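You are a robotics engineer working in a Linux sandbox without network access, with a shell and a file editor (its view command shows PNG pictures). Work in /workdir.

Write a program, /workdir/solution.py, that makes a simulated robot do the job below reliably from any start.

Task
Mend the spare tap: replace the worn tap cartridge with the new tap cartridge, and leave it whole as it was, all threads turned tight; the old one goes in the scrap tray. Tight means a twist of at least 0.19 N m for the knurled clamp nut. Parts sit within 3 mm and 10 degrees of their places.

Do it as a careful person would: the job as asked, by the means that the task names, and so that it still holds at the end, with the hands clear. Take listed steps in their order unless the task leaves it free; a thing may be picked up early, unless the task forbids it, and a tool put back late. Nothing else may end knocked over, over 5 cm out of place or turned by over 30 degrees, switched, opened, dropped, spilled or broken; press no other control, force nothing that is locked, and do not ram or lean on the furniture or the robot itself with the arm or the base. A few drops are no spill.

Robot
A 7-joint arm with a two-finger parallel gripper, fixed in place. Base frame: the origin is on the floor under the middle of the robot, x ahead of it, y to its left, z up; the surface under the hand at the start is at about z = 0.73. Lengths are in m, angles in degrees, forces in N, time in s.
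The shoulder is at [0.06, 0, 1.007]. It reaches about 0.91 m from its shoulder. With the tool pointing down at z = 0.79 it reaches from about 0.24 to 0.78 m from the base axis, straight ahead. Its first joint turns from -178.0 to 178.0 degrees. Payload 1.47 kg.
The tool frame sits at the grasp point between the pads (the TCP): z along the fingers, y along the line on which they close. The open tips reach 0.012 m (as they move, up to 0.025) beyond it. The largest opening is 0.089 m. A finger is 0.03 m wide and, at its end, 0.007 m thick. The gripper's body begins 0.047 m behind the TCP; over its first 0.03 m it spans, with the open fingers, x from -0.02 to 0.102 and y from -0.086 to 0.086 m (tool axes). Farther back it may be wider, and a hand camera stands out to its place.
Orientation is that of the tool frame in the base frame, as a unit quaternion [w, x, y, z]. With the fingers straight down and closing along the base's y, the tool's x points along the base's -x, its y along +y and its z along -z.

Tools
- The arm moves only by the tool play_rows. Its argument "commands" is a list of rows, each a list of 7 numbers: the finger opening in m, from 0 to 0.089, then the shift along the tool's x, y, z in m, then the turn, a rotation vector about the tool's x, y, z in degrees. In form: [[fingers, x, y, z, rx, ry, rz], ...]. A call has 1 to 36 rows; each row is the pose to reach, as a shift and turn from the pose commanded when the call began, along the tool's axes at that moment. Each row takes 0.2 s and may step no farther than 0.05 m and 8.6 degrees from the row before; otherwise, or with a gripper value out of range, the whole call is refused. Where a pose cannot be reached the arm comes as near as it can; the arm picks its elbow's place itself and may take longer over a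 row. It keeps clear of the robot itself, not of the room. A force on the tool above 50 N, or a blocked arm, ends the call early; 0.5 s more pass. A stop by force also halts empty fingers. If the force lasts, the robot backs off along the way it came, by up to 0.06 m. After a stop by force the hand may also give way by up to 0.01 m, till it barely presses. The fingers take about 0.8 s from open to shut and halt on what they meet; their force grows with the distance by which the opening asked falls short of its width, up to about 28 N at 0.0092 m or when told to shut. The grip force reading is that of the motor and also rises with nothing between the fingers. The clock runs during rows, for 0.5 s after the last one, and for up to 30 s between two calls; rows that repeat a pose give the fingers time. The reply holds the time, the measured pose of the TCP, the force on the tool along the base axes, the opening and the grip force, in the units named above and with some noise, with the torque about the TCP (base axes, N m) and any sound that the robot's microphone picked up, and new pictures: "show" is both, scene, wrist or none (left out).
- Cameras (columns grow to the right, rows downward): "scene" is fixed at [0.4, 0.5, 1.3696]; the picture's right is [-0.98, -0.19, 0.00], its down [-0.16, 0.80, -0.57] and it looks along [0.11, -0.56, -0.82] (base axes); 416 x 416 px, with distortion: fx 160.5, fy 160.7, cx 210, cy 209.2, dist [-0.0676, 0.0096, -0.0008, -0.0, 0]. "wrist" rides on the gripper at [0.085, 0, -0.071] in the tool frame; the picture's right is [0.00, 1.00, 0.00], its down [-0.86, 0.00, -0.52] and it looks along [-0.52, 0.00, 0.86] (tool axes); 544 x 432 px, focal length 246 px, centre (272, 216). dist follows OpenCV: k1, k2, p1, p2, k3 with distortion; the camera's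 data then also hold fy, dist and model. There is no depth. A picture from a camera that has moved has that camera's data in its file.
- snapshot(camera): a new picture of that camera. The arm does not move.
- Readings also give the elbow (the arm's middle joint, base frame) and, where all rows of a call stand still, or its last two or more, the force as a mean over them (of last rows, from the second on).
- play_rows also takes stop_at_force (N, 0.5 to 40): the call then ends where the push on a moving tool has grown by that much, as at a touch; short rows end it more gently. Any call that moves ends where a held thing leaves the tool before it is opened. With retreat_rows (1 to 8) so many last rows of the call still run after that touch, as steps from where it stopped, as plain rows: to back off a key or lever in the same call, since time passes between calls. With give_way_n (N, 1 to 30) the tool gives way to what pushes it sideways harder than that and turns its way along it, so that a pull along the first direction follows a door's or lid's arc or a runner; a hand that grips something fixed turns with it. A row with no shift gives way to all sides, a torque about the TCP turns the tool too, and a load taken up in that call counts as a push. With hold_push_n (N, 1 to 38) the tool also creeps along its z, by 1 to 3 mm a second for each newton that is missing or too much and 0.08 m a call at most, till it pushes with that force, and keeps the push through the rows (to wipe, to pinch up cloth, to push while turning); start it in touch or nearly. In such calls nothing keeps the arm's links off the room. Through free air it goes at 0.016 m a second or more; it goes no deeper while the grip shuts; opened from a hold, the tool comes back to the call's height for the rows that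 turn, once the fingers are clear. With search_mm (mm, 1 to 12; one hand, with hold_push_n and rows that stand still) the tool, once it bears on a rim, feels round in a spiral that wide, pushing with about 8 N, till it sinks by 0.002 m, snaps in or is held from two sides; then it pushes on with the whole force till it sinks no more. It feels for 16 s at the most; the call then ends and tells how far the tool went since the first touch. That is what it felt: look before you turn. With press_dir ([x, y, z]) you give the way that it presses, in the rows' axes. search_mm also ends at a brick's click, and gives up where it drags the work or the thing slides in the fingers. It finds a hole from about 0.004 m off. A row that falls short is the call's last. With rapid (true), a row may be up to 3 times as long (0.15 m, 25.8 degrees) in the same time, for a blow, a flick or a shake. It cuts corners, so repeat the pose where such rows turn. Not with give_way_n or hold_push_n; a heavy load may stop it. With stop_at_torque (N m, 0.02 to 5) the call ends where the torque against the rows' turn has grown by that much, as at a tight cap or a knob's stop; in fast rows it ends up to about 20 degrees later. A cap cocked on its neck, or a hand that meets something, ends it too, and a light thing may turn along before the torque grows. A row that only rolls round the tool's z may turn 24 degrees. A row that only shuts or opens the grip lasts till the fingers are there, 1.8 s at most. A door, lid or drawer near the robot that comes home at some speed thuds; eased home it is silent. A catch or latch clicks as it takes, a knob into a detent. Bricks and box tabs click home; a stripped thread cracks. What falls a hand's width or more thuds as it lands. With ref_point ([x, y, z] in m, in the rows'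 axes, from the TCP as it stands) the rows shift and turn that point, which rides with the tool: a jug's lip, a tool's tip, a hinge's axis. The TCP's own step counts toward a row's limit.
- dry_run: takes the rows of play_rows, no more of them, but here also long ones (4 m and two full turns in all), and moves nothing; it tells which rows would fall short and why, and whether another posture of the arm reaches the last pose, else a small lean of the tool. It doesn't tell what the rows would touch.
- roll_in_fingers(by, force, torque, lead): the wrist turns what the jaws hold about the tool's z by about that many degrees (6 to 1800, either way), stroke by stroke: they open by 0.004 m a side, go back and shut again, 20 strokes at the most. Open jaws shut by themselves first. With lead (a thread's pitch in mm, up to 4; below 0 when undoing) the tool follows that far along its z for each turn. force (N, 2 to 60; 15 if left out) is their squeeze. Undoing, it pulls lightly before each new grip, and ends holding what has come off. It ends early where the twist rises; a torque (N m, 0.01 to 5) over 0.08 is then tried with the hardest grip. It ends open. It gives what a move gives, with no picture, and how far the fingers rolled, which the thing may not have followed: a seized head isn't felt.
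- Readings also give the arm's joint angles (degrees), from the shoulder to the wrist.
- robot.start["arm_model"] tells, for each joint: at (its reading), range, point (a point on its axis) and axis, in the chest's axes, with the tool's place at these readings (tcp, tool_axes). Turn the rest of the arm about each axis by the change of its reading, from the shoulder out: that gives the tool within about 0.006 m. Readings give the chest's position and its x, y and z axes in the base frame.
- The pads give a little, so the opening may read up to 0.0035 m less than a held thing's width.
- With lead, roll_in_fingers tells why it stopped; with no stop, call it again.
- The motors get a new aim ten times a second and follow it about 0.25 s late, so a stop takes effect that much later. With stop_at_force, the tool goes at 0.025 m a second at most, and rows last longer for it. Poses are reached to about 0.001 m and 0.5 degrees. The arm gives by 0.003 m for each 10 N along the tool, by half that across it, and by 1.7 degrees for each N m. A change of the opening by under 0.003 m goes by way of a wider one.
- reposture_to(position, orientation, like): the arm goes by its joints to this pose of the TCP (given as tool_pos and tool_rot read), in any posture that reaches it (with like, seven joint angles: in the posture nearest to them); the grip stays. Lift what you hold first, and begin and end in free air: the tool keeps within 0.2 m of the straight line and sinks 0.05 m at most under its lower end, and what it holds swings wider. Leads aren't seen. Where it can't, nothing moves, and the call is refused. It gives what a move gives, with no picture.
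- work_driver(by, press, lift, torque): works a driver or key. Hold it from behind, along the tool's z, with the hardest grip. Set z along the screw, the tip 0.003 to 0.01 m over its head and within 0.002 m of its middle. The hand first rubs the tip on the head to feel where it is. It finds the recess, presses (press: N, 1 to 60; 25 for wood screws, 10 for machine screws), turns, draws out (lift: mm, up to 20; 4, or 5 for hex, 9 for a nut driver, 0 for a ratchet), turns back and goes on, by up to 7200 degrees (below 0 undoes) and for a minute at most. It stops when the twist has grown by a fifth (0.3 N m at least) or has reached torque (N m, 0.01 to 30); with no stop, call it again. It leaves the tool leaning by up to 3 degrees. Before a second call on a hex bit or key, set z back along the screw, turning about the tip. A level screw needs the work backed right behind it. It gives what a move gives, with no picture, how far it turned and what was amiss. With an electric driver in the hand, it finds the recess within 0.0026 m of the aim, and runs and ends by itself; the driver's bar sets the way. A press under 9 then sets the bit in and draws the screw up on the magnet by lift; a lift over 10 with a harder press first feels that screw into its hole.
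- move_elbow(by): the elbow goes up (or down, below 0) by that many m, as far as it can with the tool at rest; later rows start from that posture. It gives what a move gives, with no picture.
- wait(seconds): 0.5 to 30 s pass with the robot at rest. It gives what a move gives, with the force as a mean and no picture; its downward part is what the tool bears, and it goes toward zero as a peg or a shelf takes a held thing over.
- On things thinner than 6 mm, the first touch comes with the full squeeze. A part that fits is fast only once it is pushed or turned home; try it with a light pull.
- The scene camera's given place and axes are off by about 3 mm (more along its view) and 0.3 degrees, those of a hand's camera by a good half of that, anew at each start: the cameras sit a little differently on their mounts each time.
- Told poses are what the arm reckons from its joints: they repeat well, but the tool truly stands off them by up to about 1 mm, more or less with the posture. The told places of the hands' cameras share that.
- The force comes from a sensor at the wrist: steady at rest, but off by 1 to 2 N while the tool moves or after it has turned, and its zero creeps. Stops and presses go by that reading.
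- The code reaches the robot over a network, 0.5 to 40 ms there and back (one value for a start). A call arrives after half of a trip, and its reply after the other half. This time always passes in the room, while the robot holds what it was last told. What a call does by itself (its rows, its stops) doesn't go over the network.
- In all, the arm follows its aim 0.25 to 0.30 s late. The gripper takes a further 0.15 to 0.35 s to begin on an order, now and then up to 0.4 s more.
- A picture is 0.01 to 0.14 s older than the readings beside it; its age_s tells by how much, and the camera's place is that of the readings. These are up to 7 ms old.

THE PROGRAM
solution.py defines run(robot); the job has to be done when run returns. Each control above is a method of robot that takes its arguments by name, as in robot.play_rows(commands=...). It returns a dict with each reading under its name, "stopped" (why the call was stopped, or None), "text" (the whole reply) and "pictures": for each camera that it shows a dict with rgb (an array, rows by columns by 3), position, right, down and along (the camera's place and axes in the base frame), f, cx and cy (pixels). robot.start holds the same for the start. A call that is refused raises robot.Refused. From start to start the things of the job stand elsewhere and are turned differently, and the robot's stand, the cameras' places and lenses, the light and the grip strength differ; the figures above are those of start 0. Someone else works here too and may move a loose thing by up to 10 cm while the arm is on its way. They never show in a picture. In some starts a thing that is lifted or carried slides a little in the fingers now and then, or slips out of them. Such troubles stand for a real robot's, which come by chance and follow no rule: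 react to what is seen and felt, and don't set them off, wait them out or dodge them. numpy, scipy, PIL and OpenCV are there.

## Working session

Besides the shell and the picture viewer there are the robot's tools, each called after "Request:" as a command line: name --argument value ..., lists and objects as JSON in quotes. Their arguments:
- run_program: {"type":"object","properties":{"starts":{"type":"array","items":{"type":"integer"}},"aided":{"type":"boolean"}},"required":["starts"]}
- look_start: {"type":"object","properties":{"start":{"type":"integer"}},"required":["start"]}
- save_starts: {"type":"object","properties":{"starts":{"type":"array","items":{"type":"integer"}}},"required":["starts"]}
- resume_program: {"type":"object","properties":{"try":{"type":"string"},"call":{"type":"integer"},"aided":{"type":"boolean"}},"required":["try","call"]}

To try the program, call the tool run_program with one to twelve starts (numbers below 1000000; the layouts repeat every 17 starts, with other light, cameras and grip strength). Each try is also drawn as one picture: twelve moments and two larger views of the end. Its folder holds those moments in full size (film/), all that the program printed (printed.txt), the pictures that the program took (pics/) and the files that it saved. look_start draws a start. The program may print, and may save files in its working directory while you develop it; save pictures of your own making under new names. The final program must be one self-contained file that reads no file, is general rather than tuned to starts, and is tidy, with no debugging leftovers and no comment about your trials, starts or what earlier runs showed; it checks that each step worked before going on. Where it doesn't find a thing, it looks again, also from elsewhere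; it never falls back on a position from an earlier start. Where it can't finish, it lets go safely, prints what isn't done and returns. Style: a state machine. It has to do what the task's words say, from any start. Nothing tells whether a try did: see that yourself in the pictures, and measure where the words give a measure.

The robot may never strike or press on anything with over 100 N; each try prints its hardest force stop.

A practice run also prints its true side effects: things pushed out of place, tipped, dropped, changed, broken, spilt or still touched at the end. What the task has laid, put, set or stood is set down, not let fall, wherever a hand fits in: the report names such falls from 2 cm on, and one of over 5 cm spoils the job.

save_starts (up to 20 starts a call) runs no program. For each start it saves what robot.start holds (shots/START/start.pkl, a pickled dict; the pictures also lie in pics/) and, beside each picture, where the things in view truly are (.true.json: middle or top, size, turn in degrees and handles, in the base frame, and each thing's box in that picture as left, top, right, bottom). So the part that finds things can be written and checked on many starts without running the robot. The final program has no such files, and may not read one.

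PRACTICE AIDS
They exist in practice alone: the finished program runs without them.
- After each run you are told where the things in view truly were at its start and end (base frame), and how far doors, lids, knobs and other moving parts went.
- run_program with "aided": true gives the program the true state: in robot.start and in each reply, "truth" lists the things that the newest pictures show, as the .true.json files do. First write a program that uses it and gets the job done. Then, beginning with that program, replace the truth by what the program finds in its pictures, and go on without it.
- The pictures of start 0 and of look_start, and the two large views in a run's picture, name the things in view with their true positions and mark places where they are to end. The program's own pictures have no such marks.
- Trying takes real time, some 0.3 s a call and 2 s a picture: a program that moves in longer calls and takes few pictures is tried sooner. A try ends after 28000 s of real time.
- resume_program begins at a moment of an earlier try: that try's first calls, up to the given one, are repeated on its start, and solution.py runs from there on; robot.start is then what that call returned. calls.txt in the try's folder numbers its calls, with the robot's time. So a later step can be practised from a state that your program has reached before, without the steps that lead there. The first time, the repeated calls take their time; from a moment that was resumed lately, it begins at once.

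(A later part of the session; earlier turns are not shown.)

```bash
cd /workdir; cat src/70_skills.py
```

```text
# ---------------------------------------------------------------- skills

SURE, LIKELY = 0.42, 0.25  # agreement of a pose with the pictures
SPARE = 0.022  # how much wider than a part the fingers open
LEANS = (-32.0, 58.0)  # how far the hand can lean with its finger tips at the bench
STROKE = 220.0


def cheapest(options, cost, enough=0.0):
    """The option of least cost, or the first that is good enough; None if none will do."""
    best, least = None, np.inf
    for option in options:
        value = cost(option)
        if value < least:
            best, least = option, value
        if least <= enough:
            break
    return best


def on_its_side(part, pose):
    return part is HANDLE and abs(pose.R[2, 1]) > 0.7


def quarters_left(part, in_hand, lean):
    """The lean at which a pinched part rests nearest to upright, and the quarter turns then left."""
    axis = DOWN @ in_hand.R[:, 2]
    upright, middle = -np.degrees(np.arctan2(axis[0], axis[2])), np.mean(LEANS)
    if part is HANDLE:  # its lever has to pass over the top
        sense = np.sign((tool_turn(0, upright - 90) @ in_hand.R)[2, 0])
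        upright = lean + sense * (135 + wrap(sense * (upright - lean) - 135))
    else:
        upright = middle + wrap(upright - middle)
    left = min((k for k in range(-4, 5) if abs(upright - 90 * k - middle) < 49), key=abs)
    return upright - 90 * left, left


class Hand:
    """What the hand can do at the bench: travel, look, grip and set down."""

    def __init__(self, arm, bench):
        self.arm, self.bench = arm, bench
        self.held, self.in_hand = None, None

    # Moving about

    def clearance(self, tool, obstacles, opening=None):
        hand = hand_shape(round(self.arm.width if opening is None else opening, 3))
        gaps = [self.bench.gap(hand, tool, obstacles)]
        if self.held:
            gaps.append(self.bench.gap(self.held, tool @ self.in_hand, obstacles))
        return min(gaps)

    def awkwardness(self, tools, obstacles, opening):
        """0 for poses with room to spare, above them too, and infinite for ones that cannot be taken."""
        cost = 0.0
        for tool in tools:
            gap = min(self.clearance(tool.shifted(UP * rise), obstacles, opening) for rise in (0, 0.04))
            if gap < 0.001:
                return np.inf
            cost += 3 * ramp(gap, 0.022, 0) ** 2
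        for tool in tools:
            cost += self.arm.linkage.strain(tool)
            if cost < np.inf and tool.tilt < 150:
                forearm = self.arm.linkage.forearm(tool)
                if min(cKDTree(forearm).query(obstacles)[0].min(), forearm[:, 2].min() - self.bench.z) < 0.085:
                    return np.inf
        return cost

    def lowest_clear(self, tool, obstacles, margin=0.018):
        """The pose, raised till the hand and what it holds are clear of everything."""
        lowest = tool.apply(hand_shape(round(self.arm.width, 3)).points)[:, 2].min()
        if self.held:
            lowest = min(lowest, (tool @ self.in_hand).apply(self.held.points)[:, 2].min())
        tool = tool.shifted(UP * max(0.0, self.bench.z + margin - lowest))
        while self.clearance(tool, obstacles) < margin:
            tool = tool.shifted(UP * 0.01)
        return tool

    def travel(self, goal):
        """Goes to a pose, over whatever stands in the way."""
        way, obstacles = self.arm.way_to(goal), self.bench.obstacles()
        floor = min(way[0].p[2], goal.p[2])
        way[1:-1] = [Pose(at_height(pose.p, floor), pose.R) for pose in way[1:-1]]
        needed = np.array([self.lowest_clear(pose, obstacles).p[2] for pose in way])
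        apart = abs(np.subtract.outer(np.arange(len(way)), np.arange(len(way))))
        heights = (needed - 0.03 * np.maximum(apart - 1, 0)).max(axis=1)
        path = [Pose(at_height(pose.p, z), pose.R) for pose, z in zip(way, heights)]
        self.arm.follow(path + [goal], 0.014 if self.held else 0.03)

    def over(self, point, roll, height):
        """The fingers pointing down over a point, with the wrist's last joint near roll."""
        return Pose(point + UP * height, tool_turn(self.arm.linkage.azimuth(point) - 180 - roll))

    def back_off(self):
        """Rises clear of what is near, and straightens the arm if its elbow has sagged."""
        self.arm.follow([self.lowest_clear(self.arm.pose, self.bench.obstacles())], 0.012)
        if not self.held and (abs(self.arm.joints[2]) > 55 or abs(self.arm.joints[6]) > 165):
            self.straighten()

    def straighten(self):
        linkage = self.arm.linkage
        point = at_height(linkage.shoulder + 0.42 * heading(linkage.azimuth(self.arm.pose.p)), self.bench.z)
        self.travel(self.over(point, 0, 0.33))
        self.arm.reposture(self.over(point, 0, 0.33))

    # Looking

    def look_around(self, point, height, rolls=(-120, 0, 120)):
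        """Pictures of a place from all round."""
        views, linkage = [], self.arm.linkage
        inward = heading(linkage.azimuth(point) + 180)
        for roll in sorted(rolls, reverse=bool(self.arm.joints[6] > 0)):
            for nearer in (0, 0.04, 0.08, 0.14, -0.06):
                tool = self.lowest_clear(self.over(point + nearer * inward, roll, height), self.bench.obstacles(), 0.025)
                if linkage.solve(tool) is not None:
                    self.travel(tool)
                    views.append(self.arm.look())
                    break
        return views

    def search(self, shape, views, middle, radius, fallen=True):
        """(agreement, pose) of the best fit of a thing that stands or lies on the bench."""
        floor = self.bench.z
        places = likely_places(shape, views, level_grid(middle, radius, [floor + 0.016]), 4)
        fits = [best_fit(shape, views, [resting(shape, R, place, floor) for R in attitudes(shape, fallen)], SLIDING)
                for place in places]
        return max(fits, key=lambda fit: fit[0], default=(0.0, None))

    def track(self, view):
        """Notes things that a picture shows to have been moved."""
        for shape, pose in self.bench.things.items():
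            loose = shape is not TAP and pose.p[2] < self.bench.z + 0.01
            if loose and showing(shape, pose, [view]):
                if agreement(shape, refine(shape, pose, [view]), [view]) < LIKELY:
                    score, found = self.search(shape, [view], pose.p, 0.13, fallen=False)
                    if score > SURE:
                        self.bench.things[shape] = found

    def inspect(self, shape, place):
        """The pose of a thing near a place, from a close look all round; None if it is not there."""
        views = self.look_around(at_height(place, self.bench.z), 0.115)
        score, pose = self.search(shape, views, place, 0.12)
        if shape.rests and (score < SURE or self.bench.gap(shape, pose, self.bench.obstacles(shape)) < 0.004):
            places = likely_places(shape, views, level_grid(place, 0.05, self.bench.z + np.array([0.016, 0.028, 0.04])), 2)
            starts = [resting(shape, R, middle) for middle in places for R in attitudes(shape, True, True)]
            rival, leaning = best_fit(shape, views, starts, LOOSE)
            if rival > 1.12 * score:
                score, pose = rival, leaning
        return pose if score > LIKELY else None

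    def look_for(self, shape, middle):
        """Looks for a thing on the bench around a place; returns whether it was found."""
        self.bench.things.pop(shape, None)
        if not self.held:
            self.arm.grip(WIDE)
        score, pose = self.search(shape, self.look_around(at_height(middle, self.bench.z), 0.24), middle, 0.3)
        pose = self.inspect(shape, pose.apply(shape.middle)) if score > 0.6 * LIKELY else None
        if pose:
            self.bench.things[shape] = pose
        return pose is not None

    def look_along_bench(self, shape):
        if not any(self.look_for(shape, self.bench.tap.apply(np.array([0.02, side, 0]))) for side in (0.15, -0.12, 0.38)):
            raise Trouble(f"the {shape.name} is nowhere to be seen")

    # Gripping

    def close_on(self, shape, pose, width):
        """Shuts the fingers on a part; they centre it between them."""
        self.arm.grip(0.0)
        if abs(self.arm.width - width) > 0.0045:
            self.arm.grip(width + SPARE)
            raise Trouble(f"the fingers missed the {shape.name}")
        self.arm.held_width = self.arm.width
        self.held, self.in_hand = shape, self.arm.pose.inverse() @ pose
        self.bench.things.pop(shape, None)

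    def let_go(self, spare=SPARE):
        """Opens the fingers; returns where the part stands."""
        pose = self.bench.things[self.held] = self.arm.pose @ self.in_hand
        self.held = None
        self.arm.grip(self.arm.width + spare)
        return pose

    def reach_down(self, tool):
        """Lowers the open fingers round a part."""
        self.arm.centre_on(tool.p)
        if self.arm.feel(UP * (tool.p[2] - self.arm.pose.p[2]), 4, 0.004):
            if self.arm.pose.p[2] > tool.p[2] + 0.004:
                raise Trouble("the fingers met something on the way down")
            self.arm.shift(UP * MM)

    def top_grip(self, part, pose, fitting):
        """The easiest grip from above on a standing part, in the part's frame; None if there is no room."""
        if part.round:
            yaws = tool_angles(self.arm.aim.R)[0] - pose.yaw + np.arange(0, 360, 15)
        else:
            yaws = (0, 180, -15, 15, 165, 195) if part is HANDLE else (0, 90, 180, 270)
        obstacles, seat = self.bench.obstacles(part), self.bench.seat(part)

        def cost(grip):
            later = self.arm.linkage.strain(seat @ grip) if fitting and not part.round else 0.0
            return later + self.awkwardness([pose @ grip], obstacles, part.grip[1] + SPARE)

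        return cheapest([Pose(UP * part.grip[0], tool_turn(yaw)) for yaw in yaws], cost, 0.05)

    def pads_at(self, point, R, width):
        """The pose with the ends of the pads on either side of a point, but off the bench."""
        tool = Pose(point - R[:, 2] * (tip_reach(width) - 0.005), R)
        lowest = tool.apply(np.concatenate(gripper_blocks(width)[:2]))[:, 2].min()
        return tool.shifted(UP * max(0.0, self.bench.z + 0.0015 - lowest))

    def pinch(self, part, pose, upend):
        """Grips a part however it lies, so that leaning the hand can stand it up."""
        point, width = pose.apply(np.array(part.pinch[0])), part.pinch[1]
        if on_its_side(part, pose):
            hinges, width = [pose.R[:, 2]], 0.005
        elif part is HANDLE:
            hinges = [pose.R[:, 1]]
        elif 12 < pose.tilt < 168:
            hinges = [np.cross(pose.R[:, 2], UP)]
        else:
            hinges = [heading(angle) for angle in range(0, 180, 15)]
        obstacles = self.bench.obstacles(part)

        def cost(option):
            tool, spare = option
            lean = tool_angles(tool.R)[1]
            regrips = abs(quarters_left(part, tool.inverse() @ pose, lean)[1]) if upend and width > 0.005 else 0
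            return (self.awkwardness([tool], obstacles, width + spare) + 0.4 * regrips + abs(lean) / 200
                    + 0.5 * (spare < SPARE))

        choice = cheapest([(self.pads_at(point, tool_turn(bearing(hinge) + side, lean), width), spare)
                           for hinge in hinges for side in (-90, 90) for lean in (*LEANS, -16, 0, 20, 40)
                           for spare in (SPARE, 0.01)], cost)
        if choice is None:
            raise Trouble(f"there is no room to grip the {part.name}")
        tool, spare = choice
        self.arm.grip(width + spare)
        self.travel(tool.shifted(UP * 0.05))
        self.reach_down(tool)
        self.close_on(part, pose, width)

    def placing(self, spot, R):
        """The pose, turned by R, in which the held part rests on a spot."""
        points = (Pose(np.zeros(3), R) @ self.in_hand).apply(self.held.points)
        return Pose(spot - at_height((points.min(axis=0) + points.max(axis=0)) / 2, points[:, 2].min()), R)

    def best_place(self, spots, slants):
        """(spot, yaw) where the held part can be set down with the hand at each of these (lean, cant)."""
        obstacles, now = self.bench.obstacles(), tool_angles(self.arm.aim.R)[0]
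        yaws = now + np.array(sorted(range(-160, 181, 20), key=abs))

        def cost(option):
            rank, spot, yaw = option
            tools = [self.placing(spot, tool_turn(yaw, *slant)) for slant in slants]
            return self.awkwardness(tools, obstacles, self.arm.width + SPARE) + rank / 400

        choice = cheapest([(rank, spot, yaw) for rank, spot in enumerate(spots[:120]) for yaw in yaws], cost, 0.15)
        if choice is None:
            raise Trouble(f"there is no room to put the {self.held.name} down")
        return choice[1:]

    def set_down(self, spot, R):
        """Carries the held part to a spot and lowers it till it rests."""
        tool = self.placing(spot, R)
        self.travel(tool.shifted(UP * 0.025))
        if not self.arm.feel(UP * -0.04) or self.arm.pose.p[2] > tool.p[2] + 0.016:
            raise Trouble(f"the {self.held.name} did not come to rest where it should")

    def upend(self):
        """Stands the pinched part on its foot, a quarter turn at a time, never quite letting it free."""
        part, width = self.held, self.held.pinch[1]
        lean, left = quarters_left(part, self.in_hand, tool_angles(self.arm.pose.R)[1])
        slants = [(angle, 0) for angle in ((*LEANS, 0) if left else (lean,))]
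        spot, yaw = self.best_place(self.bench.free_spots(self.arm.pose.p), slants)
        self.set_down(spot, tool_turn(yaw, lean))
        while left:
            pose = self.let_go(0.008)
            point = pose.apply(np.array(part.pinch[0]))
            first, last = LEANS if left > 0 else LEANS[::-1]
            swing = [self.pads_at(point, tool_turn(yaw, angle), width) for angle in np.linspace(lean, first, 19)]
            if self.arm.follow([tool.shifted(UP * 0.002) for tool in swing], stop_at_force=12):
                raise Trouble("the hand met something while it leaned over")
            self.close_on(part, pose, width)
            lean, left = last, left - np.sign(left)
            self.set_down(spot, tool_turn(yaw, lean))
        self.let_go()

    def tip_over(self):
        """Sets a handle that was pinched on its side down well past its balance, so that it settles upright."""
        cant = max((-58, 58), key=lambda angle: (tool_turn(0, 0, angle) @ self.in_hand.R)[2, 2])
        lean = min(range(-30, 60, 5), key=lambda angle: abs((tool_turn(0, angle, cant) @ self.in_hand.R)[2, 0]))
        spot, yaw = self.best_place(self.bench.free_spots(self.arm.pose.p), [(lean, cant)])
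        self.set_down(spot, tool_turn(yaw, lean, cant))
        self.let_go(0.016)
        self.arm.shift(-0.04 * self.arm.aim.R[:, 2], 0.003)

    def top_on_tap(self, part, leeway=0.012):
        """Feels how far over its seated height a part's top is; None if it is not on the tap."""
        opening = 0.022 if part.holes else 0.0
        top = self.bench.seat(part).p + UP * (part.height + tip_reach(opening))
        if self.arm.pose.p[2] < top[2] + leeway:
            self.arm.shift(UP * (top[2] + leeway - self.arm.aim.p[2]))
        self.arm.grip(opening)
        if not self.arm.feel(top + UP * leeway - self.arm.aim.p, 2.5, 0.004):
            if not self.arm.feel(UP * -(leeway + 0.02), 2.5, 0.001):
                return None
        excess = self.arm.pose.p[2] - top[2]
        self.arm.shift(UP * 0.012)
        return excess
```

```bash
cd /workdir; cat src/80_job.py
```

```text
# ---------------------------------------------------------------- the job

class State(Enum):
    FIND_TAP = auto()
    MEASURE_TAP = auto()
    MAP_BENCH = auto()
    GRIP_ON_TAP = auto()
    UNSCREW = auto()
    PULL_OFF = auto()
    PUT_ASIDE = auto()
    SCRAP = auto()
    FIND_KEY = auto()
    PICK_UP = auto()
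    SEAT = auto()
    TIGHTEN = auto()
    CHECK_SEAT = auto()
    DECIDE = auto()
    RECOVER = auto()
    LOCATE = auto()
    STAND_UP = auto()
    WITHDRAW = auto()
    GIVE_UP = auto()
    END = auto()


class Job:
    """The state machine. Each state is the method of its name and returns the next state."""
    BENCH_GUESS = 0.73
    TRIES = 8

    def __init__(self, robot):
        self.arm = Arm(robot)
        self.bench = self.hand = None
        self.steps = ([("take off", part) for part in (HANDLE, COVER, NUT)] + [("scrap", WORN)]
                      + [("fit", part) for part in (NEW, NUT, COVER, HANDLE)])
        self.mapped = self.key_known = False
        self.last_seen = self.failed_in = None
        self.troubles = 0

    def run(self):
        state = State.FIND_TAP
        while state is not State.END:
            try:
                state = getattr(self, state.name.lower())()
            except (Trouble, self.arm.robot.Refused) as trouble:
                print(f"{state.name}: {trouble}")
                state = self.after_trouble(state, trouble)

    def after_trouble(self, state, trouble):
        if isinstance(trouble, Slipped):
            self.hand.held = self.arm.held_width = None
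            self.last_seen = self.arm.pose.p
        self.failed_in = state
        self.troubles += 1
        if state is State.GIVE_UP:
            return State.END
        return State.RECOVER if self.troubles <= self.TRIES else State.GIVE_UP

    @property
    def task(self):
        return self.steps[0][0]

    @property
    def part(self):
        return self.steps[0][1]

    def step_done(self):
        self.steps.pop(0)
        self.troubles = 0
        return State.DECIDE

    def place_tap(self, handle):
        self.bench = Bench(handle.shifted(-UP * HANDLE.seat))
        self.hand = Hand(self.arm, self.bench)

    # Finding things

    def find_tap(self):
        arm, top = self.arm, self.BENCH_GUESS + TAP_HEIGHT
        arm.shift(UP * max(0.0, top + 0.2 - arm.aim.p[2]), 0.03)
        arm.grip(WIDE)
        for radius, azimuths in ((0.4, range(-10, 91, 20)), (0.5, range(110, -91, -20))):
            views = []
            for azimuth in azimuths:
                pose = Pose(at_height(arm.linkage.shoulder + radius * heading(azimuth), top + 0.22), tool_turn(azimuth - 35))
                if views:
                    arm.follow([pose])
                else:
                    arm.reposture(pose)
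                views.append(arm.look())
            dots = [view.on_level(pair, top) for view in views for pair in view.dot_pairs()]
            starts = [Pose((red + blue) / 2 - UP * HANDLE.height, turn(z=bearing(red - blue) + 90)) for red, blue in dots]
            grid = level_grid(arm.linkage.shoulder, 0.75, [top - HANDLE.height / 2], 0.008)
            starts += [resting(HANDLE, R, place) for place in likely_places(HANDLE, views, grid, 2) for R in attitudes(HANDLE)]
            score, handle = best_fit(HANDLE, views, [pose for pose in starts if len(showing(HANDLE, pose, views)) > 1], LEVEL)
            if score > SURE:
                self.place_tap(handle)
                return State.MEASURE_TAP
        raise Trouble("the tap is not seen")

    def measure_tap(self):
        """Fixes the tap's axis and heading by sight, and its height by touch."""
        self.arm.reposture(self.hand.over(at_height(self.arm.pose.p, self.bench.z), 0, 0.36))
        views = self.hand.look_around(self.bench.tap.p, TAP_HEIGHT + 0.09)
        score, handle = best_fit(HANDLE, views, [self.bench.seat(HANDLE)], LEVEL)
        if score < LIKELY:
            raise Trouble("the handle is not where it seemed to be")
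        self.place_tap(handle)
        self.hand.travel(Pose(handle.p + UP * 0.075, self.arm.aim.R))
        excess = self.hand.top_on_tap(HANDLE)
        if excess is None:
            raise Trouble("the handle is not felt where it was seen")
        self.arm.grip(WIDE)
        views += self.hand.look_around(self.bench.tap.p, TAP_HEIGHT + 0.035)
        self.arm.mount, handle = calibrate(views, handle.shifted(UP * excess))
        self.place_tap(handle)
        return State.MAP_BENCH

    def map_bench(self):
        tap, linkage, views = self.bench.tap, self.arm.linkage, []
        for side in np.linspace(-0.17, 0.42, 10):
            point = tap.apply(np.array([0.07, side, 0.31]))
            azimuth, radius = linkage.azimuth(point), np.clip(flat_distance(point, linkage.shoulder), 0.33, 0.6)
            yaw = azimuth + min(wrap(tap.yaw + 170 - azimuth), -30)
            self.hand.travel(Pose(at_height(linkage.shoulder + radius * heading(azimuth), point[2]), tool_turn(yaw, 10)))
            views.append(self.arm.look())
        for shape in (NEW, TRAY):
            score, pose = self.hand.search(shape, views, tap.p, 0.6, fallen=False)
            if score > LIKELY:
                self.bench.things[shape] = pose
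        self.bench.chart(views)
        for shape in (NEW, TRAY):
            if shape not in self.bench.things:
                self.hand.look_along_bench(shape)
        self.hand.straighten()
        self.mapped = True
        return State.DECIDE

    def decide(self):
        """Chooses what to do for the current step from where its part is."""
        if not self.steps:
            return State.WITHDRAW
        part, pose = self.part, self.bench.things.get(self.part)
        if pose is None:
            return State.LOCATE
        self.last_seen = pose.p
        if pose.p[2] > self.bench.z + 0.07:
            return State.GRIP_ON_TAP
        if self.task == "scrap" and self.bench.in_tray(part, pose):
            return self.step_done()
        if pose.tilt > 1 or abs(pose.p[2] - self.bench.z) > 0.002:
            return State.STAND_UP
        if self.task == "take off" and not self.bench.in_tray(part, pose):
            return self.step_done()
        return State.FIND_KEY if part is NEW and not self.key_known else State.PICK_UP

    # Taking the tap apart

    def grip_on_tap(self):
        part, pose = self.part, self.bench.things[self.part]
        if part.round:
            tool = self.hand.over(pose.p, STROKE / 2 if part is NUT else 0, part.grip[0])
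        else:
            grips = [pose @ Pose(UP * part.grip[0], tool_turn(yaw)) for yaw in (0, 180)]
            tool = min(grips, key=self.arm.linkage.strain)
        self.arm.grip(part.grip[1] + SPARE + (0.02 if self.troubles else 0))
        self.hand.travel(tool.shifted(UP * 0.04))
        self.hand.reach_down(tool)
        self.hand.close_on(part, pose, part.grip[1])
        return State.UNSCREW if part is NUT else State.PULL_OFF

    def regrip(self, roll):
        """Lets go of the nut, rolls the wrist to this angle and grips it again."""
        pose = self.hand.let_go(0.011)
        self.arm.roll(roll - self.arm.joints[6], 20)
        self.hand.close_on(NUT, pose, NUT.grip[1])

    def unscrew(self):
        for _ in range(2 * THREAD_TURNS * 360 // int(STROKE)):
            self.arm.roll(-STROKE, 8, PITCH * STROKE / 360, stop_at_torque=1.5)
            height = self.arm.pose.p[2]
            if not self.arm.feel(UP * 0.005, 3, 0.0007):
                return State.PULL_OFF
            self.arm.shift(UP * (height - self.arm.aim.p[2]))
            self.regrip(STROKE / 2)
        raise Trouble("the clamp nut does not come off its thread")

    def pull_off(self):
        if self.arm.feel(UP * (self.part.entry + 0.004), 18):
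            raise Trouble(f"the {self.part.name} does not come off")
        self.hand.back_off()
        return State.SCRAP if self.task == "scrap" else State.PUT_ASIDE

    def confirm_resting(self, pose, floor):
        """Rises from a part that was just set down and sees that it has stayed there."""
        part, self.key_known, self.last_seen = self.part, False, pose.p
        self.arm.shift(UP * 0.045)
        R = turn(z=pose.yaw) if pose.tilt < 45 else pose.R
        score, seen = best_fit(part, [self.arm.look()], [resting(part, R, pose.apply(part.middle), floor)], SLIDING)
        if score < LIKELY or flat_distance(seen.p, pose.p) > 0.005:
            return State.LOCATE
        self.bench.things[part] = seen
        return State.DECIDE

    def put_aside(self):
        self.hand.track(self.arm.look())
        spot, yaw = self.hand.best_place(self.bench.free_spots(self.bench.tap.p), [(0, 0)])
        self.hand.set_down(spot, tool_turn(yaw))
        return self.confirm_resting(self.hand.let_go(), self.bench.z)

    def scrap(self):
        hand, things = self.hand, self.bench.things
        lean = tool_angles(self.arm.aim.R)[1]
        hand.track(self.arm.look())
        tray = things[TRAY]
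        spots = tray.apply(box((0, -12, 12), (0, -6, 6), [TRAY_FLOOR / MM]))
        spot, yaw = hand.best_place(spots, [(lean, 0)])
        hand.travel(hand.placing(spot, tool_turn(yaw, lean)).shifted(UP * 0.06))
        score, seen = hand.search(TRAY, [self.arm.look()], tray.p, 0.15, fallen=False)
        if score < LIKELY:
            hand.look_along_bench(TRAY)
            return State.SCRAP
        things[TRAY] = seen
        if flat_distance(seen.p, tray.p) > 0.006:
            return State.SCRAP
        hand.set_down(spot, tool_turn(yaw, lean))
        return self.confirm_resting(hand.let_go(), self.bench.z + TRAY_FLOOR)

    # Putting it together

    def find_key(self):
        pose = self.bench.things[NEW]
        self.arm.grip(0.06)
        views = self.hand.look_around(pose.p, 0.115)
        score, pose = best_fit(NEW, views, [pose], SLIDING)
        if score < LIKELY:
            return State.LOCATE
        yaw = key_direction(pose, views)
        if yaw is None:
            yaw = key_direction(pose, self.hand.look_around(pose.p, 0.115, (-150, -60, 60)))
        if yaw is None:
            return State.STAND_UP
        self.bench.things[NEW], self.key_known = Pose(pose.p, turn(z=yaw)), True
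        return State.PICK_UP

    def pick_up(self):
        part, pose, hand = self.part, self.bench.things[self.part], self.hand
        grip = hand.top_grip(part, pose, self.task == "fit")
        if grip is None:
            return State.STAND_UP
        self.arm.grip(part.grip[1] + SPARE)
        hand.travel((pose @ grip).shifted(UP * 0.045))
        views = [self.arm.look()]
        free = SLIDING * ([1] * 5 + [part is HANDLE])
        score, seen = best_fit(part, views, [pose], free)
        if score < LIKELY or flat_distance(seen.p, pose.p) > 0.005:
            return State.LOCATE
        self.arm.follow([(seen @ grip).shifted(UP * 0.04)])
        hand.reach_down(seen @ grip)
        views.append(self.arm.look())
        hand.close_on(part, refine(part, seen, views, free), part.grip[1])
        hand.in_hand.p[1] = 0.0
        return {"fit": State.SEAT, "scrap": State.SCRAP, "take off": State.PUT_ASIDE}[self.task]

    def seat(self):
        part, arm, hand = self.part, self.arm, self.hand
        seat = self.bench.seat(part).shifted(UP * PITCH * THREAD_TURNS * (part is NUT))
        if part.round:
            R = hand.over(seat.p, -STROKE / 2 if part is NUT else 0, 0).R
        else:
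            R = tool_turn(tool_angles(seat.R @ hand.in_hand.R.T)[0])
        tool = Pose(seat.p - R @ hand.in_hand.p, R)

        def excess():
            return arm.pose.p[2] - tool.p[2]

        hand.travel(hand.lowest_clear(tool, self.bench.obstacles()))
        if not arm.feel(UP * (part.entry + 0.006 - excess()), 3, 0.004):
            arm.centre_on(tool.p)
            arm.feel(UP * -(excess() + 0.004), 4)
        if excess() > 0.003:
            arm.play(np.zeros((5, 6)), hold_push_n=6, search_mm=4)
        for twist in (10, -20, 35, -50):
            if part is NEW and excess() > 0.011:
                arm.roll(twist, 1.5, hold_push_n=4, stop_at_torque=0.1)
        if excess() > 0.011:
            raise Trouble(f"the {part.name} does not go home")
        if part is NUT:
            return State.TIGHTEN
        arm.feel(UP * -0.008, 9, 0.001)
        hand.let_go()
        return State.CHECK_SEAT

    def tighten(self):
        """Runs the nut down stroke by stroke, slowly near the end, till it resists."""
        arm, turned = self.arm, 0.0
        while turned < (THREAD_TURNS + 2) * 360:
            yaw = arm.pose.yaw
            if turned == 0:
                resists = arm.roll(STROKE, 8, hold_push_n=5, stop_at_torque=0.15)
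            elif turned < THREAD_TURNS * 360 - STROKE - 60:
                resists = arm.roll(STROKE, 8, -PITCH * STROKE / 360, stop_at_torque=0.12)
            else:
                resists = any(arm.roll(STROKE / 2, 3.1, -PITCH * STROKE / 720, stop_at_torque=0.1) for _ in range(2))
            turned += (yaw - arm.pose.yaw + 10) % 360 - 9
            self.regrip(-STROKE / 2)
            if resists and self.nip_up():
                self.hand.let_go()
                return State.CHECK_SEAT
            if resists:
                turned += 60
                self.regrip(-STROKE / 2)
        raise Trouble("the clamp nut does not take its thread")

    def nip_up(self):
        """Turns by small steps; returns whether the twist has passed what tight means, with a good margin."""
        self.arm.rest()
        zero = self.arm.twist
        for _ in range(40):
            self.arm.roll(2.5 if self.arm.twist - zero < 0.2 else 1.0, 1.0)
            if self.arm.twist - zero > 1.75 * TIGHT:
                return True
        return False

    def check_seat(self):
        part = self.part
        excess = self.hand.top_on_tap(part)
        if excess is None or excess < -0.003:
            return State.LOCATE
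        seat = self.bench.things[part] = self.bench.seat(part).shifted(UP * excess)
        if excess > 0.0018:
            raise Trouble(f"the {part.name} stands {excess / MM:.1f} mm proud")
        if part is HANDLE:
            self.arm.grip(WIDE)
            score, seen = best_fit(part, [self.arm.look()], [seat], SLIDING)
            if score > LIKELY and abs(wrap(seen.yaw - seat.yaw)) > 6:
                raise Trouble("the handle sits askew")
        return self.step_done()

    def withdraw(self):
        self.hand.back_off()
        self.hand.straighten()
        print("The tap is mended and the worn cartridge is in the scrap tray.")
        return State.END

    # When something has gone wrong

    def recover(self):
        self.arm.rest(2.0)
        if not self.mapped:
            return State.FIND_TAP
        if self.hand.held and self.failed_in in (State.UNSCREW, State.PULL_OFF, State.TIGHTEN):
            self.hand.let_go()
        self.hand.back_off()
        if self.hand.held:
            return State.STAND_UP
        return State.LOCATE if self.steps else State.WITHDRAW

    def locate(self):
        """Finds a part that is not where it was: on the bench nearby, back on the tap, or farther off."""
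        part, hand, self.key_known = self.part, self.hand, False
        if not hand.look_for(part, self.last_seen):
            hand.travel(hand.over(self.bench.tap.p, 0, TAP_HEIGHT + 0.07))
            excess = hand.top_on_tap(part, 0.035)
            if excess is not None and excess > -0.003:
                self.bench.things[part] = self.bench.seat(part).shifted(UP * excess)
            else:
                hand.back_off()
                hand.look_along_bench(part)
        return State.DECIDE

    def stand_up(self):
        """Takes a part that has fallen over, or stands awkwardly, and stands it on a free spot."""
        part, hand = self.part, self.hand
        if not hand.held:
            hand.pinch(part, self.bench.things[part], upend=part is not WORN)
            if part is WORN:
                return State.SCRAP
        if on_its_side(part, self.arm.pose @ hand.in_hand):
            hand.tip_over()
        else:
            hand.upend()
        return self.confirm_resting(self.bench.things[part], self.bench.z)

    def give_up(self):
        print("Not done: " + "; ".join(f"{task} the {part.name}" for task, part in self.steps))
        if self.hand and self.hand.held:
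            self.arm.feel(UP * (self.bench.z - self.arm.pose.p[2]), 3, 0.004)
            self.hand.let_go()
        self.arm.shift(UP * max(0.0, self.BENCH_GUESS + TAP_HEIGHT + 0.09 - self.arm.pose.p[2]))
        return State.END


def run(robot):
    Job(robot).run()
```

```bash
cd /workdir; sed -n 40,72p runs/014_start2/log.txt | cut -c1-200; echo ...; sed -n 197,236p runs/014_start2/log.txt | cut -c1-220
# free the disk
cd runs/014_start2; ls | grep '^v[0-9]*.pkl' | awk '{n=substr($0,2)+0; if(n>215) print}' | xargs rm -f; ls pics | head -3; head -400 log.txt > l2; mv l2 log.txt; ls pics | sort -n | tail -n +150 | sed 's|^|pics/|' | xargs rm -f; du -sh .
```

```text
== MAP_BENCH handle call 34 cpu 5
35 map_bench/travel t63 631.8 184.0 1039.7 a -55 10 0 F 0.2 -0.1 -0.3 T 0.0 w87.6 J -39 63 30 94 -121
36 map_bench/look PIC
37 map_bench/travel t64 639.0 157.3 1039.9 a -55 10 0 F 0.1 0.2 0.0 T 0.0 w87.6 J -39 62 30 94 -124
38 map_bench/look PIC
39 map_bench/travel t66 640.0 123.3 1039.9 a -55 10 0 F 0.0 0.0 -0.1 T 0.01 w87.6 J -42 64 30 95 -128
40 map_bench/look PIC
41 map_bench/travel t67 593.3 77.1 1039.9 a -55 10 0 F 0.0 0.0 -0.2 T -0.01 w87.6 J -45 82 23 88 -131
42 map_bench/look PIC
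43 map_bench/travel t69 547.1 31.1 1039.6 a -55 10 0 F 0.1 0.0 -0.1 T 0.0 w87.6 J -47 96 14 84 -131
44 map_bench/look PIC
45 map_bench/travel t71 500.2 -15.8 1040.3 a -55 10 0 F 0.2 0.0 -0.3 T 0.0 w87.6 J -48 106 5 82 -130
46 map_bench/look PIC
47 map_bench/travel t73 454.1 -61.4 1040.0 a -55 10 0 F 0.0 0.0 0.0 T -0.01 w87.6 J -49 114 -4 82 -128
48 map_bench/look PIC
49 map_bench/travel t75 407.1 -108.0 1040.2 a -55 10 0 F 0.3 0.0 -0.2 T 0.0 w87.6 J -48 119 -11 85 -130
50 map_bench/look PIC
51 map_bench/travel t76 360.9 -154.0 1040.2 a -57 10 -0 F 0.1 0.0 -0.1 T -0.01 w87.6 J -47 122 -16 88 -131
52 map_bench/look PIC
53 map_bench/travel t78 317.9 -203.1 1040.3 a -68 10 -0 F 0.0 0.1 -0.1 T 0.0 w87.6 J -48 124 -19 90 -127
54 map_bench/look PIC
      fit 0.58 new cartridge 461.7 -46.9 764.0 yaw 82 tilt 0 | err -0.3 1.1 -0.0 yaw 57 truetilt 0 free 3 0.8s
      fit 0.00 None free 3 0.0s
      fit 0.00 None free 3 0.0s
      fit 0.58 new cartridge 463.1 -48.7 764.0 yaw -6 tilt 0 | err 1.1 -0.7 -0.0 yaw -31 truetilt 0 free 3 0.6s
      fit 0.70 scrap tray 477.1 -219.7 742.6 yaw 129 tilt 0 | err 0.1 0.3 0.6 yaw 1 truetilt 0 free 3 0.7s
      fit 0.32 scrap tray 489.6 -235.2 742.6 yaw -51 tilt 0 | err 12.6 -15.2 0.6 yaw -179 truetilt 0 free 3 0.7s
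      fit 0.15 scrap tray 442.9 -246.2 742.6 yaw 127 tilt 0 | err -34.1 -26.2 0.6 yaw -1 truetilt 0 free 3 0.7s
      fit 0.11 scrap tray 522.0 -181.4 742.6 yaw 132 tilt 0 | err 45.0 38.6 0.6 yaw 4 truetilt 0 free 3 0.7s
55 map_bench/straighten/travel t101 389.3 -258.6 1060.3 a 141 -0 -0 F 0.2 -0.1 -0.1 T -0.02 w87.6 J -27 114 -6 77 5
56 map_bench/straighten/reposture t102 390.0 -259.4 1060.0 a 141 -0 -0 F 0.1 0.0 0.1 T 0.0 w87.6 J -1 114 0 77 0
== DECIDE handle call 56 cpu 23
== GRIP_ON_TAP handle call 56 cpu 23
...
== DECIDE new cartridge call 153 cpu 27
== FIND_KEY new cartridge call 153 cpu 27
154 find_key/grip t318 476.1 -219.5 852.4 a 135 0 -0 F -0.1 -0.1 0.0 T -0.01 w60.0 J 13 126 -3 44 19
155 find_key/look_around/travel t323 521.1 -55.7 845.3 a 53 0 -0 F 0.1 0.0 -0.2 T 0.0 w60.0 J 13 127 -3 43 122
156 find_key/look_around/look PIC
157 find_key/look_around/travel t328 521.2 -55.9 845.3 a 173 0 0 F -0.1 -0.1 -0.1 T -0.01 w60.0 J 25 128 -6 43 4
158 find_key/look_around/look PIC
159 find_key/look_around/travel t332 521.3 -55.9 845.3 a -67 -0 -0 F 0.0 -0.2 -0.1 T -0.01 w60.0 J 39 127 -11 43 -111
160 find_key/look_around/look PIC
      fit 0.52 new cartridge 463.0 -48.3 764.0 yaw 20 tilt 0 | err 1.0 -0.3 -0.0 yaw -5 truetilt 0 free 3 0.1s
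      key new cartridge 462.9 -48.3 764.0 yaw 21 tilt 0 | err 0.9 -0.3 -0.0 yaw -4 truetilt 0
== PICK_UP new cartridge call 160 cpu 27
== STAND_UP new cartridge call 160 cpu 27
161 stand_up/pinch/grip t336 521.4 -55.8 845.3 a -67 -0 -0 F 0.0 -0.1 -0.1 T 0.0 w46.8 J 39 127 -11 43 -111
162 stand_up/pinch/travel t342 464.5 -52.4 823.5 a 135 -16 -0 F 0.0 0.2 0.1 T 0.0 w46.8 J 21 128 6 54 30
163 stand_up/pinch/reach_down/centre_on t343 465.1 -53.4 824.0 a 135 -16 -0 F -0.1 -0.1 0.0 T -0.02 w46.8 J 21 128 6 54 30
164 stand_up/pinch/reach_down/centre_on t344 466.2 -52.5 823.7 a 135 -16 -0 F 0.2 0.0 -0.1 T -0.01 w46.8 J 21 128 5 54 30
165 stand_up/pinch/reach_down/centre_on t344 464.3 -52.7 823.6 a 135 -16 -0 F 0.1 0.0 0.0 T -0.02 w46.8 J 21 128 6 54 30
166 stand_up/pinch/reach_down/centre_on t345 466.1 -52.7 823.9 a 135 -16 -0 F 0.0 -0.1 0.1 T -0.03 w46.8 J 21 128 5 54 30
167 stand_up/pinch/reach_down/feel t348 465.5 -52.6 773.8 a 135 -16 -0 F 0.1 0.4 -0.2 T 0.02 w46.8 J 23 129 2 46 31
168 stand_up/pinch/close_on/grip t350 465.6 -52.6 774.3 a 135 -16 -0 F 0.0 0.1 0.2 T 0.01 w28.1 J 23 129 2 46 31
169 stand_up/upend/set_down/travel t353 462.2 -88.1 798.4 a 175 -16 -0 F 0.0 0.2 -0.4 T 0.01 w28.1 J 24 125 -10 55 1
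170 stand_up/upend/set_down/feel t356 463.0 -88.3 774.1 a 175 -16 -0 F -0.2 0.0 0.6 T -0.01 w28.1 J 23 125 -12 52 2 stopped in row 15: TOUCH
171 stand_up/upend/let_go/grip t357 462.9 -88.3 774.1 a 175 -16 -0 F 0.0 -0.1 0.2 T 0.0 w49.6 J 23 125 -12 52 2
172 stand_up/confirm_resting t359 462.1 -88.3 818.6 a 175 -16 -0 F 0.0 0.1 0.4 T -0.01 w49.6 J 24 124 -8 58 0
173 stand_up/confirm_resting/look PIC
      fit 0.64 new cartridge 457.8 -87.7 764.0 yaw 68 tilt 0 | err 0.8 0.3 -0.0 yaw 4 truetilt 0 free 3 0.0s
== DECIDE new cartridge call 173 cpu 30
== FIND_KEY new cartridge call 173 cpu 30
174 find_key/grip t360 462.1 -88.3 818.6 a 175 -16 -0 F 0.1 -0.1 0.1 T 0.0 w59.5 J 24 124 -8 58 0
175 find_key/look_around/travel t365 514.8 -102.2 845.3 a 48 0 0 F 0.0 -0.1 0.3 T 0.01 w59.5 J 11 127 -2 43 121
176 find_key/look_around/look PIC
177 find_key/look_around/travel t369 515.2 -101.9 845.8 a 167 0 0 F -0.1 -0.1 0.2 T -0.01 w59.5 J 23 127 -6 43 4
178 find_key/look_around/look PIC
179 find_key/look_around/travel t374 515.1 -102.2 845.4 a -72 -0 0 F 0.0 -0.1 0.2 T 0.0 w59.5 J 37 127 -10 43 -112
180 find_key/look_around/look PIC
      fit 0.51 new cartridge 457.8 -87.8 764.0 yaw 71 tilt 0 | err 0.8 0.2 -0.0 yaw 7 truetilt 0 free 3 0.1s
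      key new cartridge 458.0 -87.9 764.0 yaw 65 tilt 0 | err 1.0 0.1 -0.0 yaw 1 truetilt 0
== PICK_UP new cartridge call 180 cpu 31
== STAND_UP new cartridge call 180 cpu 31
000_scene.json
000_scene.png
000_wrist.json
58M	.
```

```bash
cd /workdir; grep -n '^==\|^!!' runs/014_start10/log.txt | cut -c1-70 | sed 's/ cpu.*//' | paste - - - ; cat runs/014_start10/printed.txt
```

```text
1:== FIND_TAP handle call 0	17:== MEASURE_TAP handle call 14	39:== MAP_BENCH handle call 33
70:== DECIDE handle call 55	71:== GRIP_ON_TAP handle call 55	76:== PULL_OFF handle call 59
79:== PUT_ASIDE handle call 61	87:== DECIDE handle call 67	88:== DECIDE cover call 67
89:== GRIP_ON_TAP cover call 67	95:== PULL_OFF cover call 72	98:== PUT_ASIDE cover call 74
106:== DECIDE cover call 80	107:== DECIDE clamp nut call 80	108:== GRIP_ON_TAP clamp nut call 80
114:== UNSCREW clamp nut call 85	193:!! Trouble the clamp nut does not come off its thread	194:== RECOVER clamp nut call 163
198:== LOCATE clamp nut call 166	215:== DECIDE clamp nut call 178	216:== GRIP_ON_TAP clamp nut call 178
225:== UNSCREW clamp nut call 186	294:== PULL_OFF clamp nut call 254	297:== PUT_ASIDE clamp nut call 256
305:== DECIDE clamp nut call 262	306:== DECIDE worn cartridge call 262	307:== GRIP_ON_TAP worn cartridge call 262
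316:== PULL_OFF worn cartridge call 270	319:== SCRAP worn cartridge call 272	334:== DECIDE worn cartridge call 281
335:== DECIDE new cartridge call 281	336:== FIND_KEY new cartridge call 281	353:== STAND_UP new cartridge call 294
361:!! Trouble the fingers met something on the way down	362:== RECOVER new cartridge call 301	365:== LOCATE new cartridge call 303
415:== DECIDE new cartridge call 343	416:== FIND_KEY new cartridge call 343	433:== PICK_UP new cartridge call 356
446:== SEAT new cartridge call 367	454:!! Trouble the new cartridge does not go home	455:== RECOVER new cartridge call 374
458:== STAND_UP new cartridge call 376	465:== DECIDE new cartridge call 381	466:== FIND_KEY new cartridge call 381
476:== PICK_UP new cartridge call 388	489:== SEAT new cartridge call 399	499:== CHECK_SEAT new cartridge call 408
505:== DECIDE clamp nut call 413	506:== PICK_UP clamp nut call 413	509:!! Trouble the arm did not get there: out of reach
510:== RECOVER clamp nut call 415	515:== LOCATE clamp nut call 419	537:== DECIDE clamp nut call 432
538:== PICK_UP clamp nut call 432	551:== SEAT clamp nut call 443	557:== TIGHTEN clamp nut call 448
597:== CHECK_SEAT clamp nut call 487	603:== DECIDE cover call 492	604:== PICK_UP cover call 492
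613:== SEAT cover call 499	620:== CHECK_SEAT cover call 505	626:== DECIDE handle call 510
627:== PICK_UP handle call 510	638:!! Trouble the fingers met something on the way down	639:== RECOVER handle call 519
642:== LOCATE handle call 521	665:== DECIDE handle call 534	666:== PICK_UP handle call 534
675:!! Trouble the arm did not get there: stopped in row 3: the arm wa	676:== RECOVER handle call 541	679:== LOCATE handle call 543
702:== DECIDE handle call 556	703:== STAND_UP handle call 556	711:!! Trouble the fingers met something on the way down
712:== RECOVER handle call 563	715:== LOCATE handle call 565	738:== DECIDE handle call 578
739:== PICK_UP handle call 578	748:!! Trouble the fingers met something on the way down	749:== RECOVER handle call 585
752:== LOCATE handle call 587	775:== DECIDE handle call 600	776:== STAND_UP handle call 600
784:!! Trouble the fingers met something on the way down	785:== RECOVER handle call 607	788:== LOCATE handle call 609
811:== DECIDE handle call 622	812:== PICK_UP handle call 622	823:!! Trouble the fingers met something on the way down
824:== RECOVER handle call 631	827:== LOCATE handle call 633	850:== DECIDE handle call 646
851:== PICK_UP handle call 646	860:!! Trouble the arm did not get there: stopped in row 3: the arm wa	861:== RECOVER handle call 653
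864:== LOCATE handle call 655	887:== DECIDE handle call 668	888:== PICK_UP handle call 668
899:!! Trouble the fingers met something on the way down	900:== RECOVER handle call 677	903:== LOCATE handle call 679
926:== DECIDE handle call 692	927:== PICK_UP handle call 692	936:!! Trouble the arm did not get there: stopped in row 3: the arm wa
937:== GIVE_UP handle call 699		
UNSCREW: the clamp nut does not come off its thread
STAND_UP: the fingers met something on the way down
SEAT: the new cartridge does not go home
PICK_UP: the arm did not get there: out of reach
PICK_UP: the fingers met something on the way down
PICK_UP: the arm did not get there: stopped in row 3: the arm was blocked (hand on something outside); the commanded pose is now the measured one
STAND_UP: the fingers met something on the way down
PICK_UP: the fingers met something on the way down
STAND_UP: the fingers met something on the way down
PICK_UP: the fingers met something on the way down
PICK_UP: the arm did not get there: stopped in row 3: the arm was blocked (hand on something outside); the commanded pose is now the measured one
PICK_UP: the fingers met something on the way down
PICK_UP: the arm did not get there: stopped in row 3: the arm was blocked (hand on something outside); the commanded pose is now the measured one
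Not done: fit the handle
```

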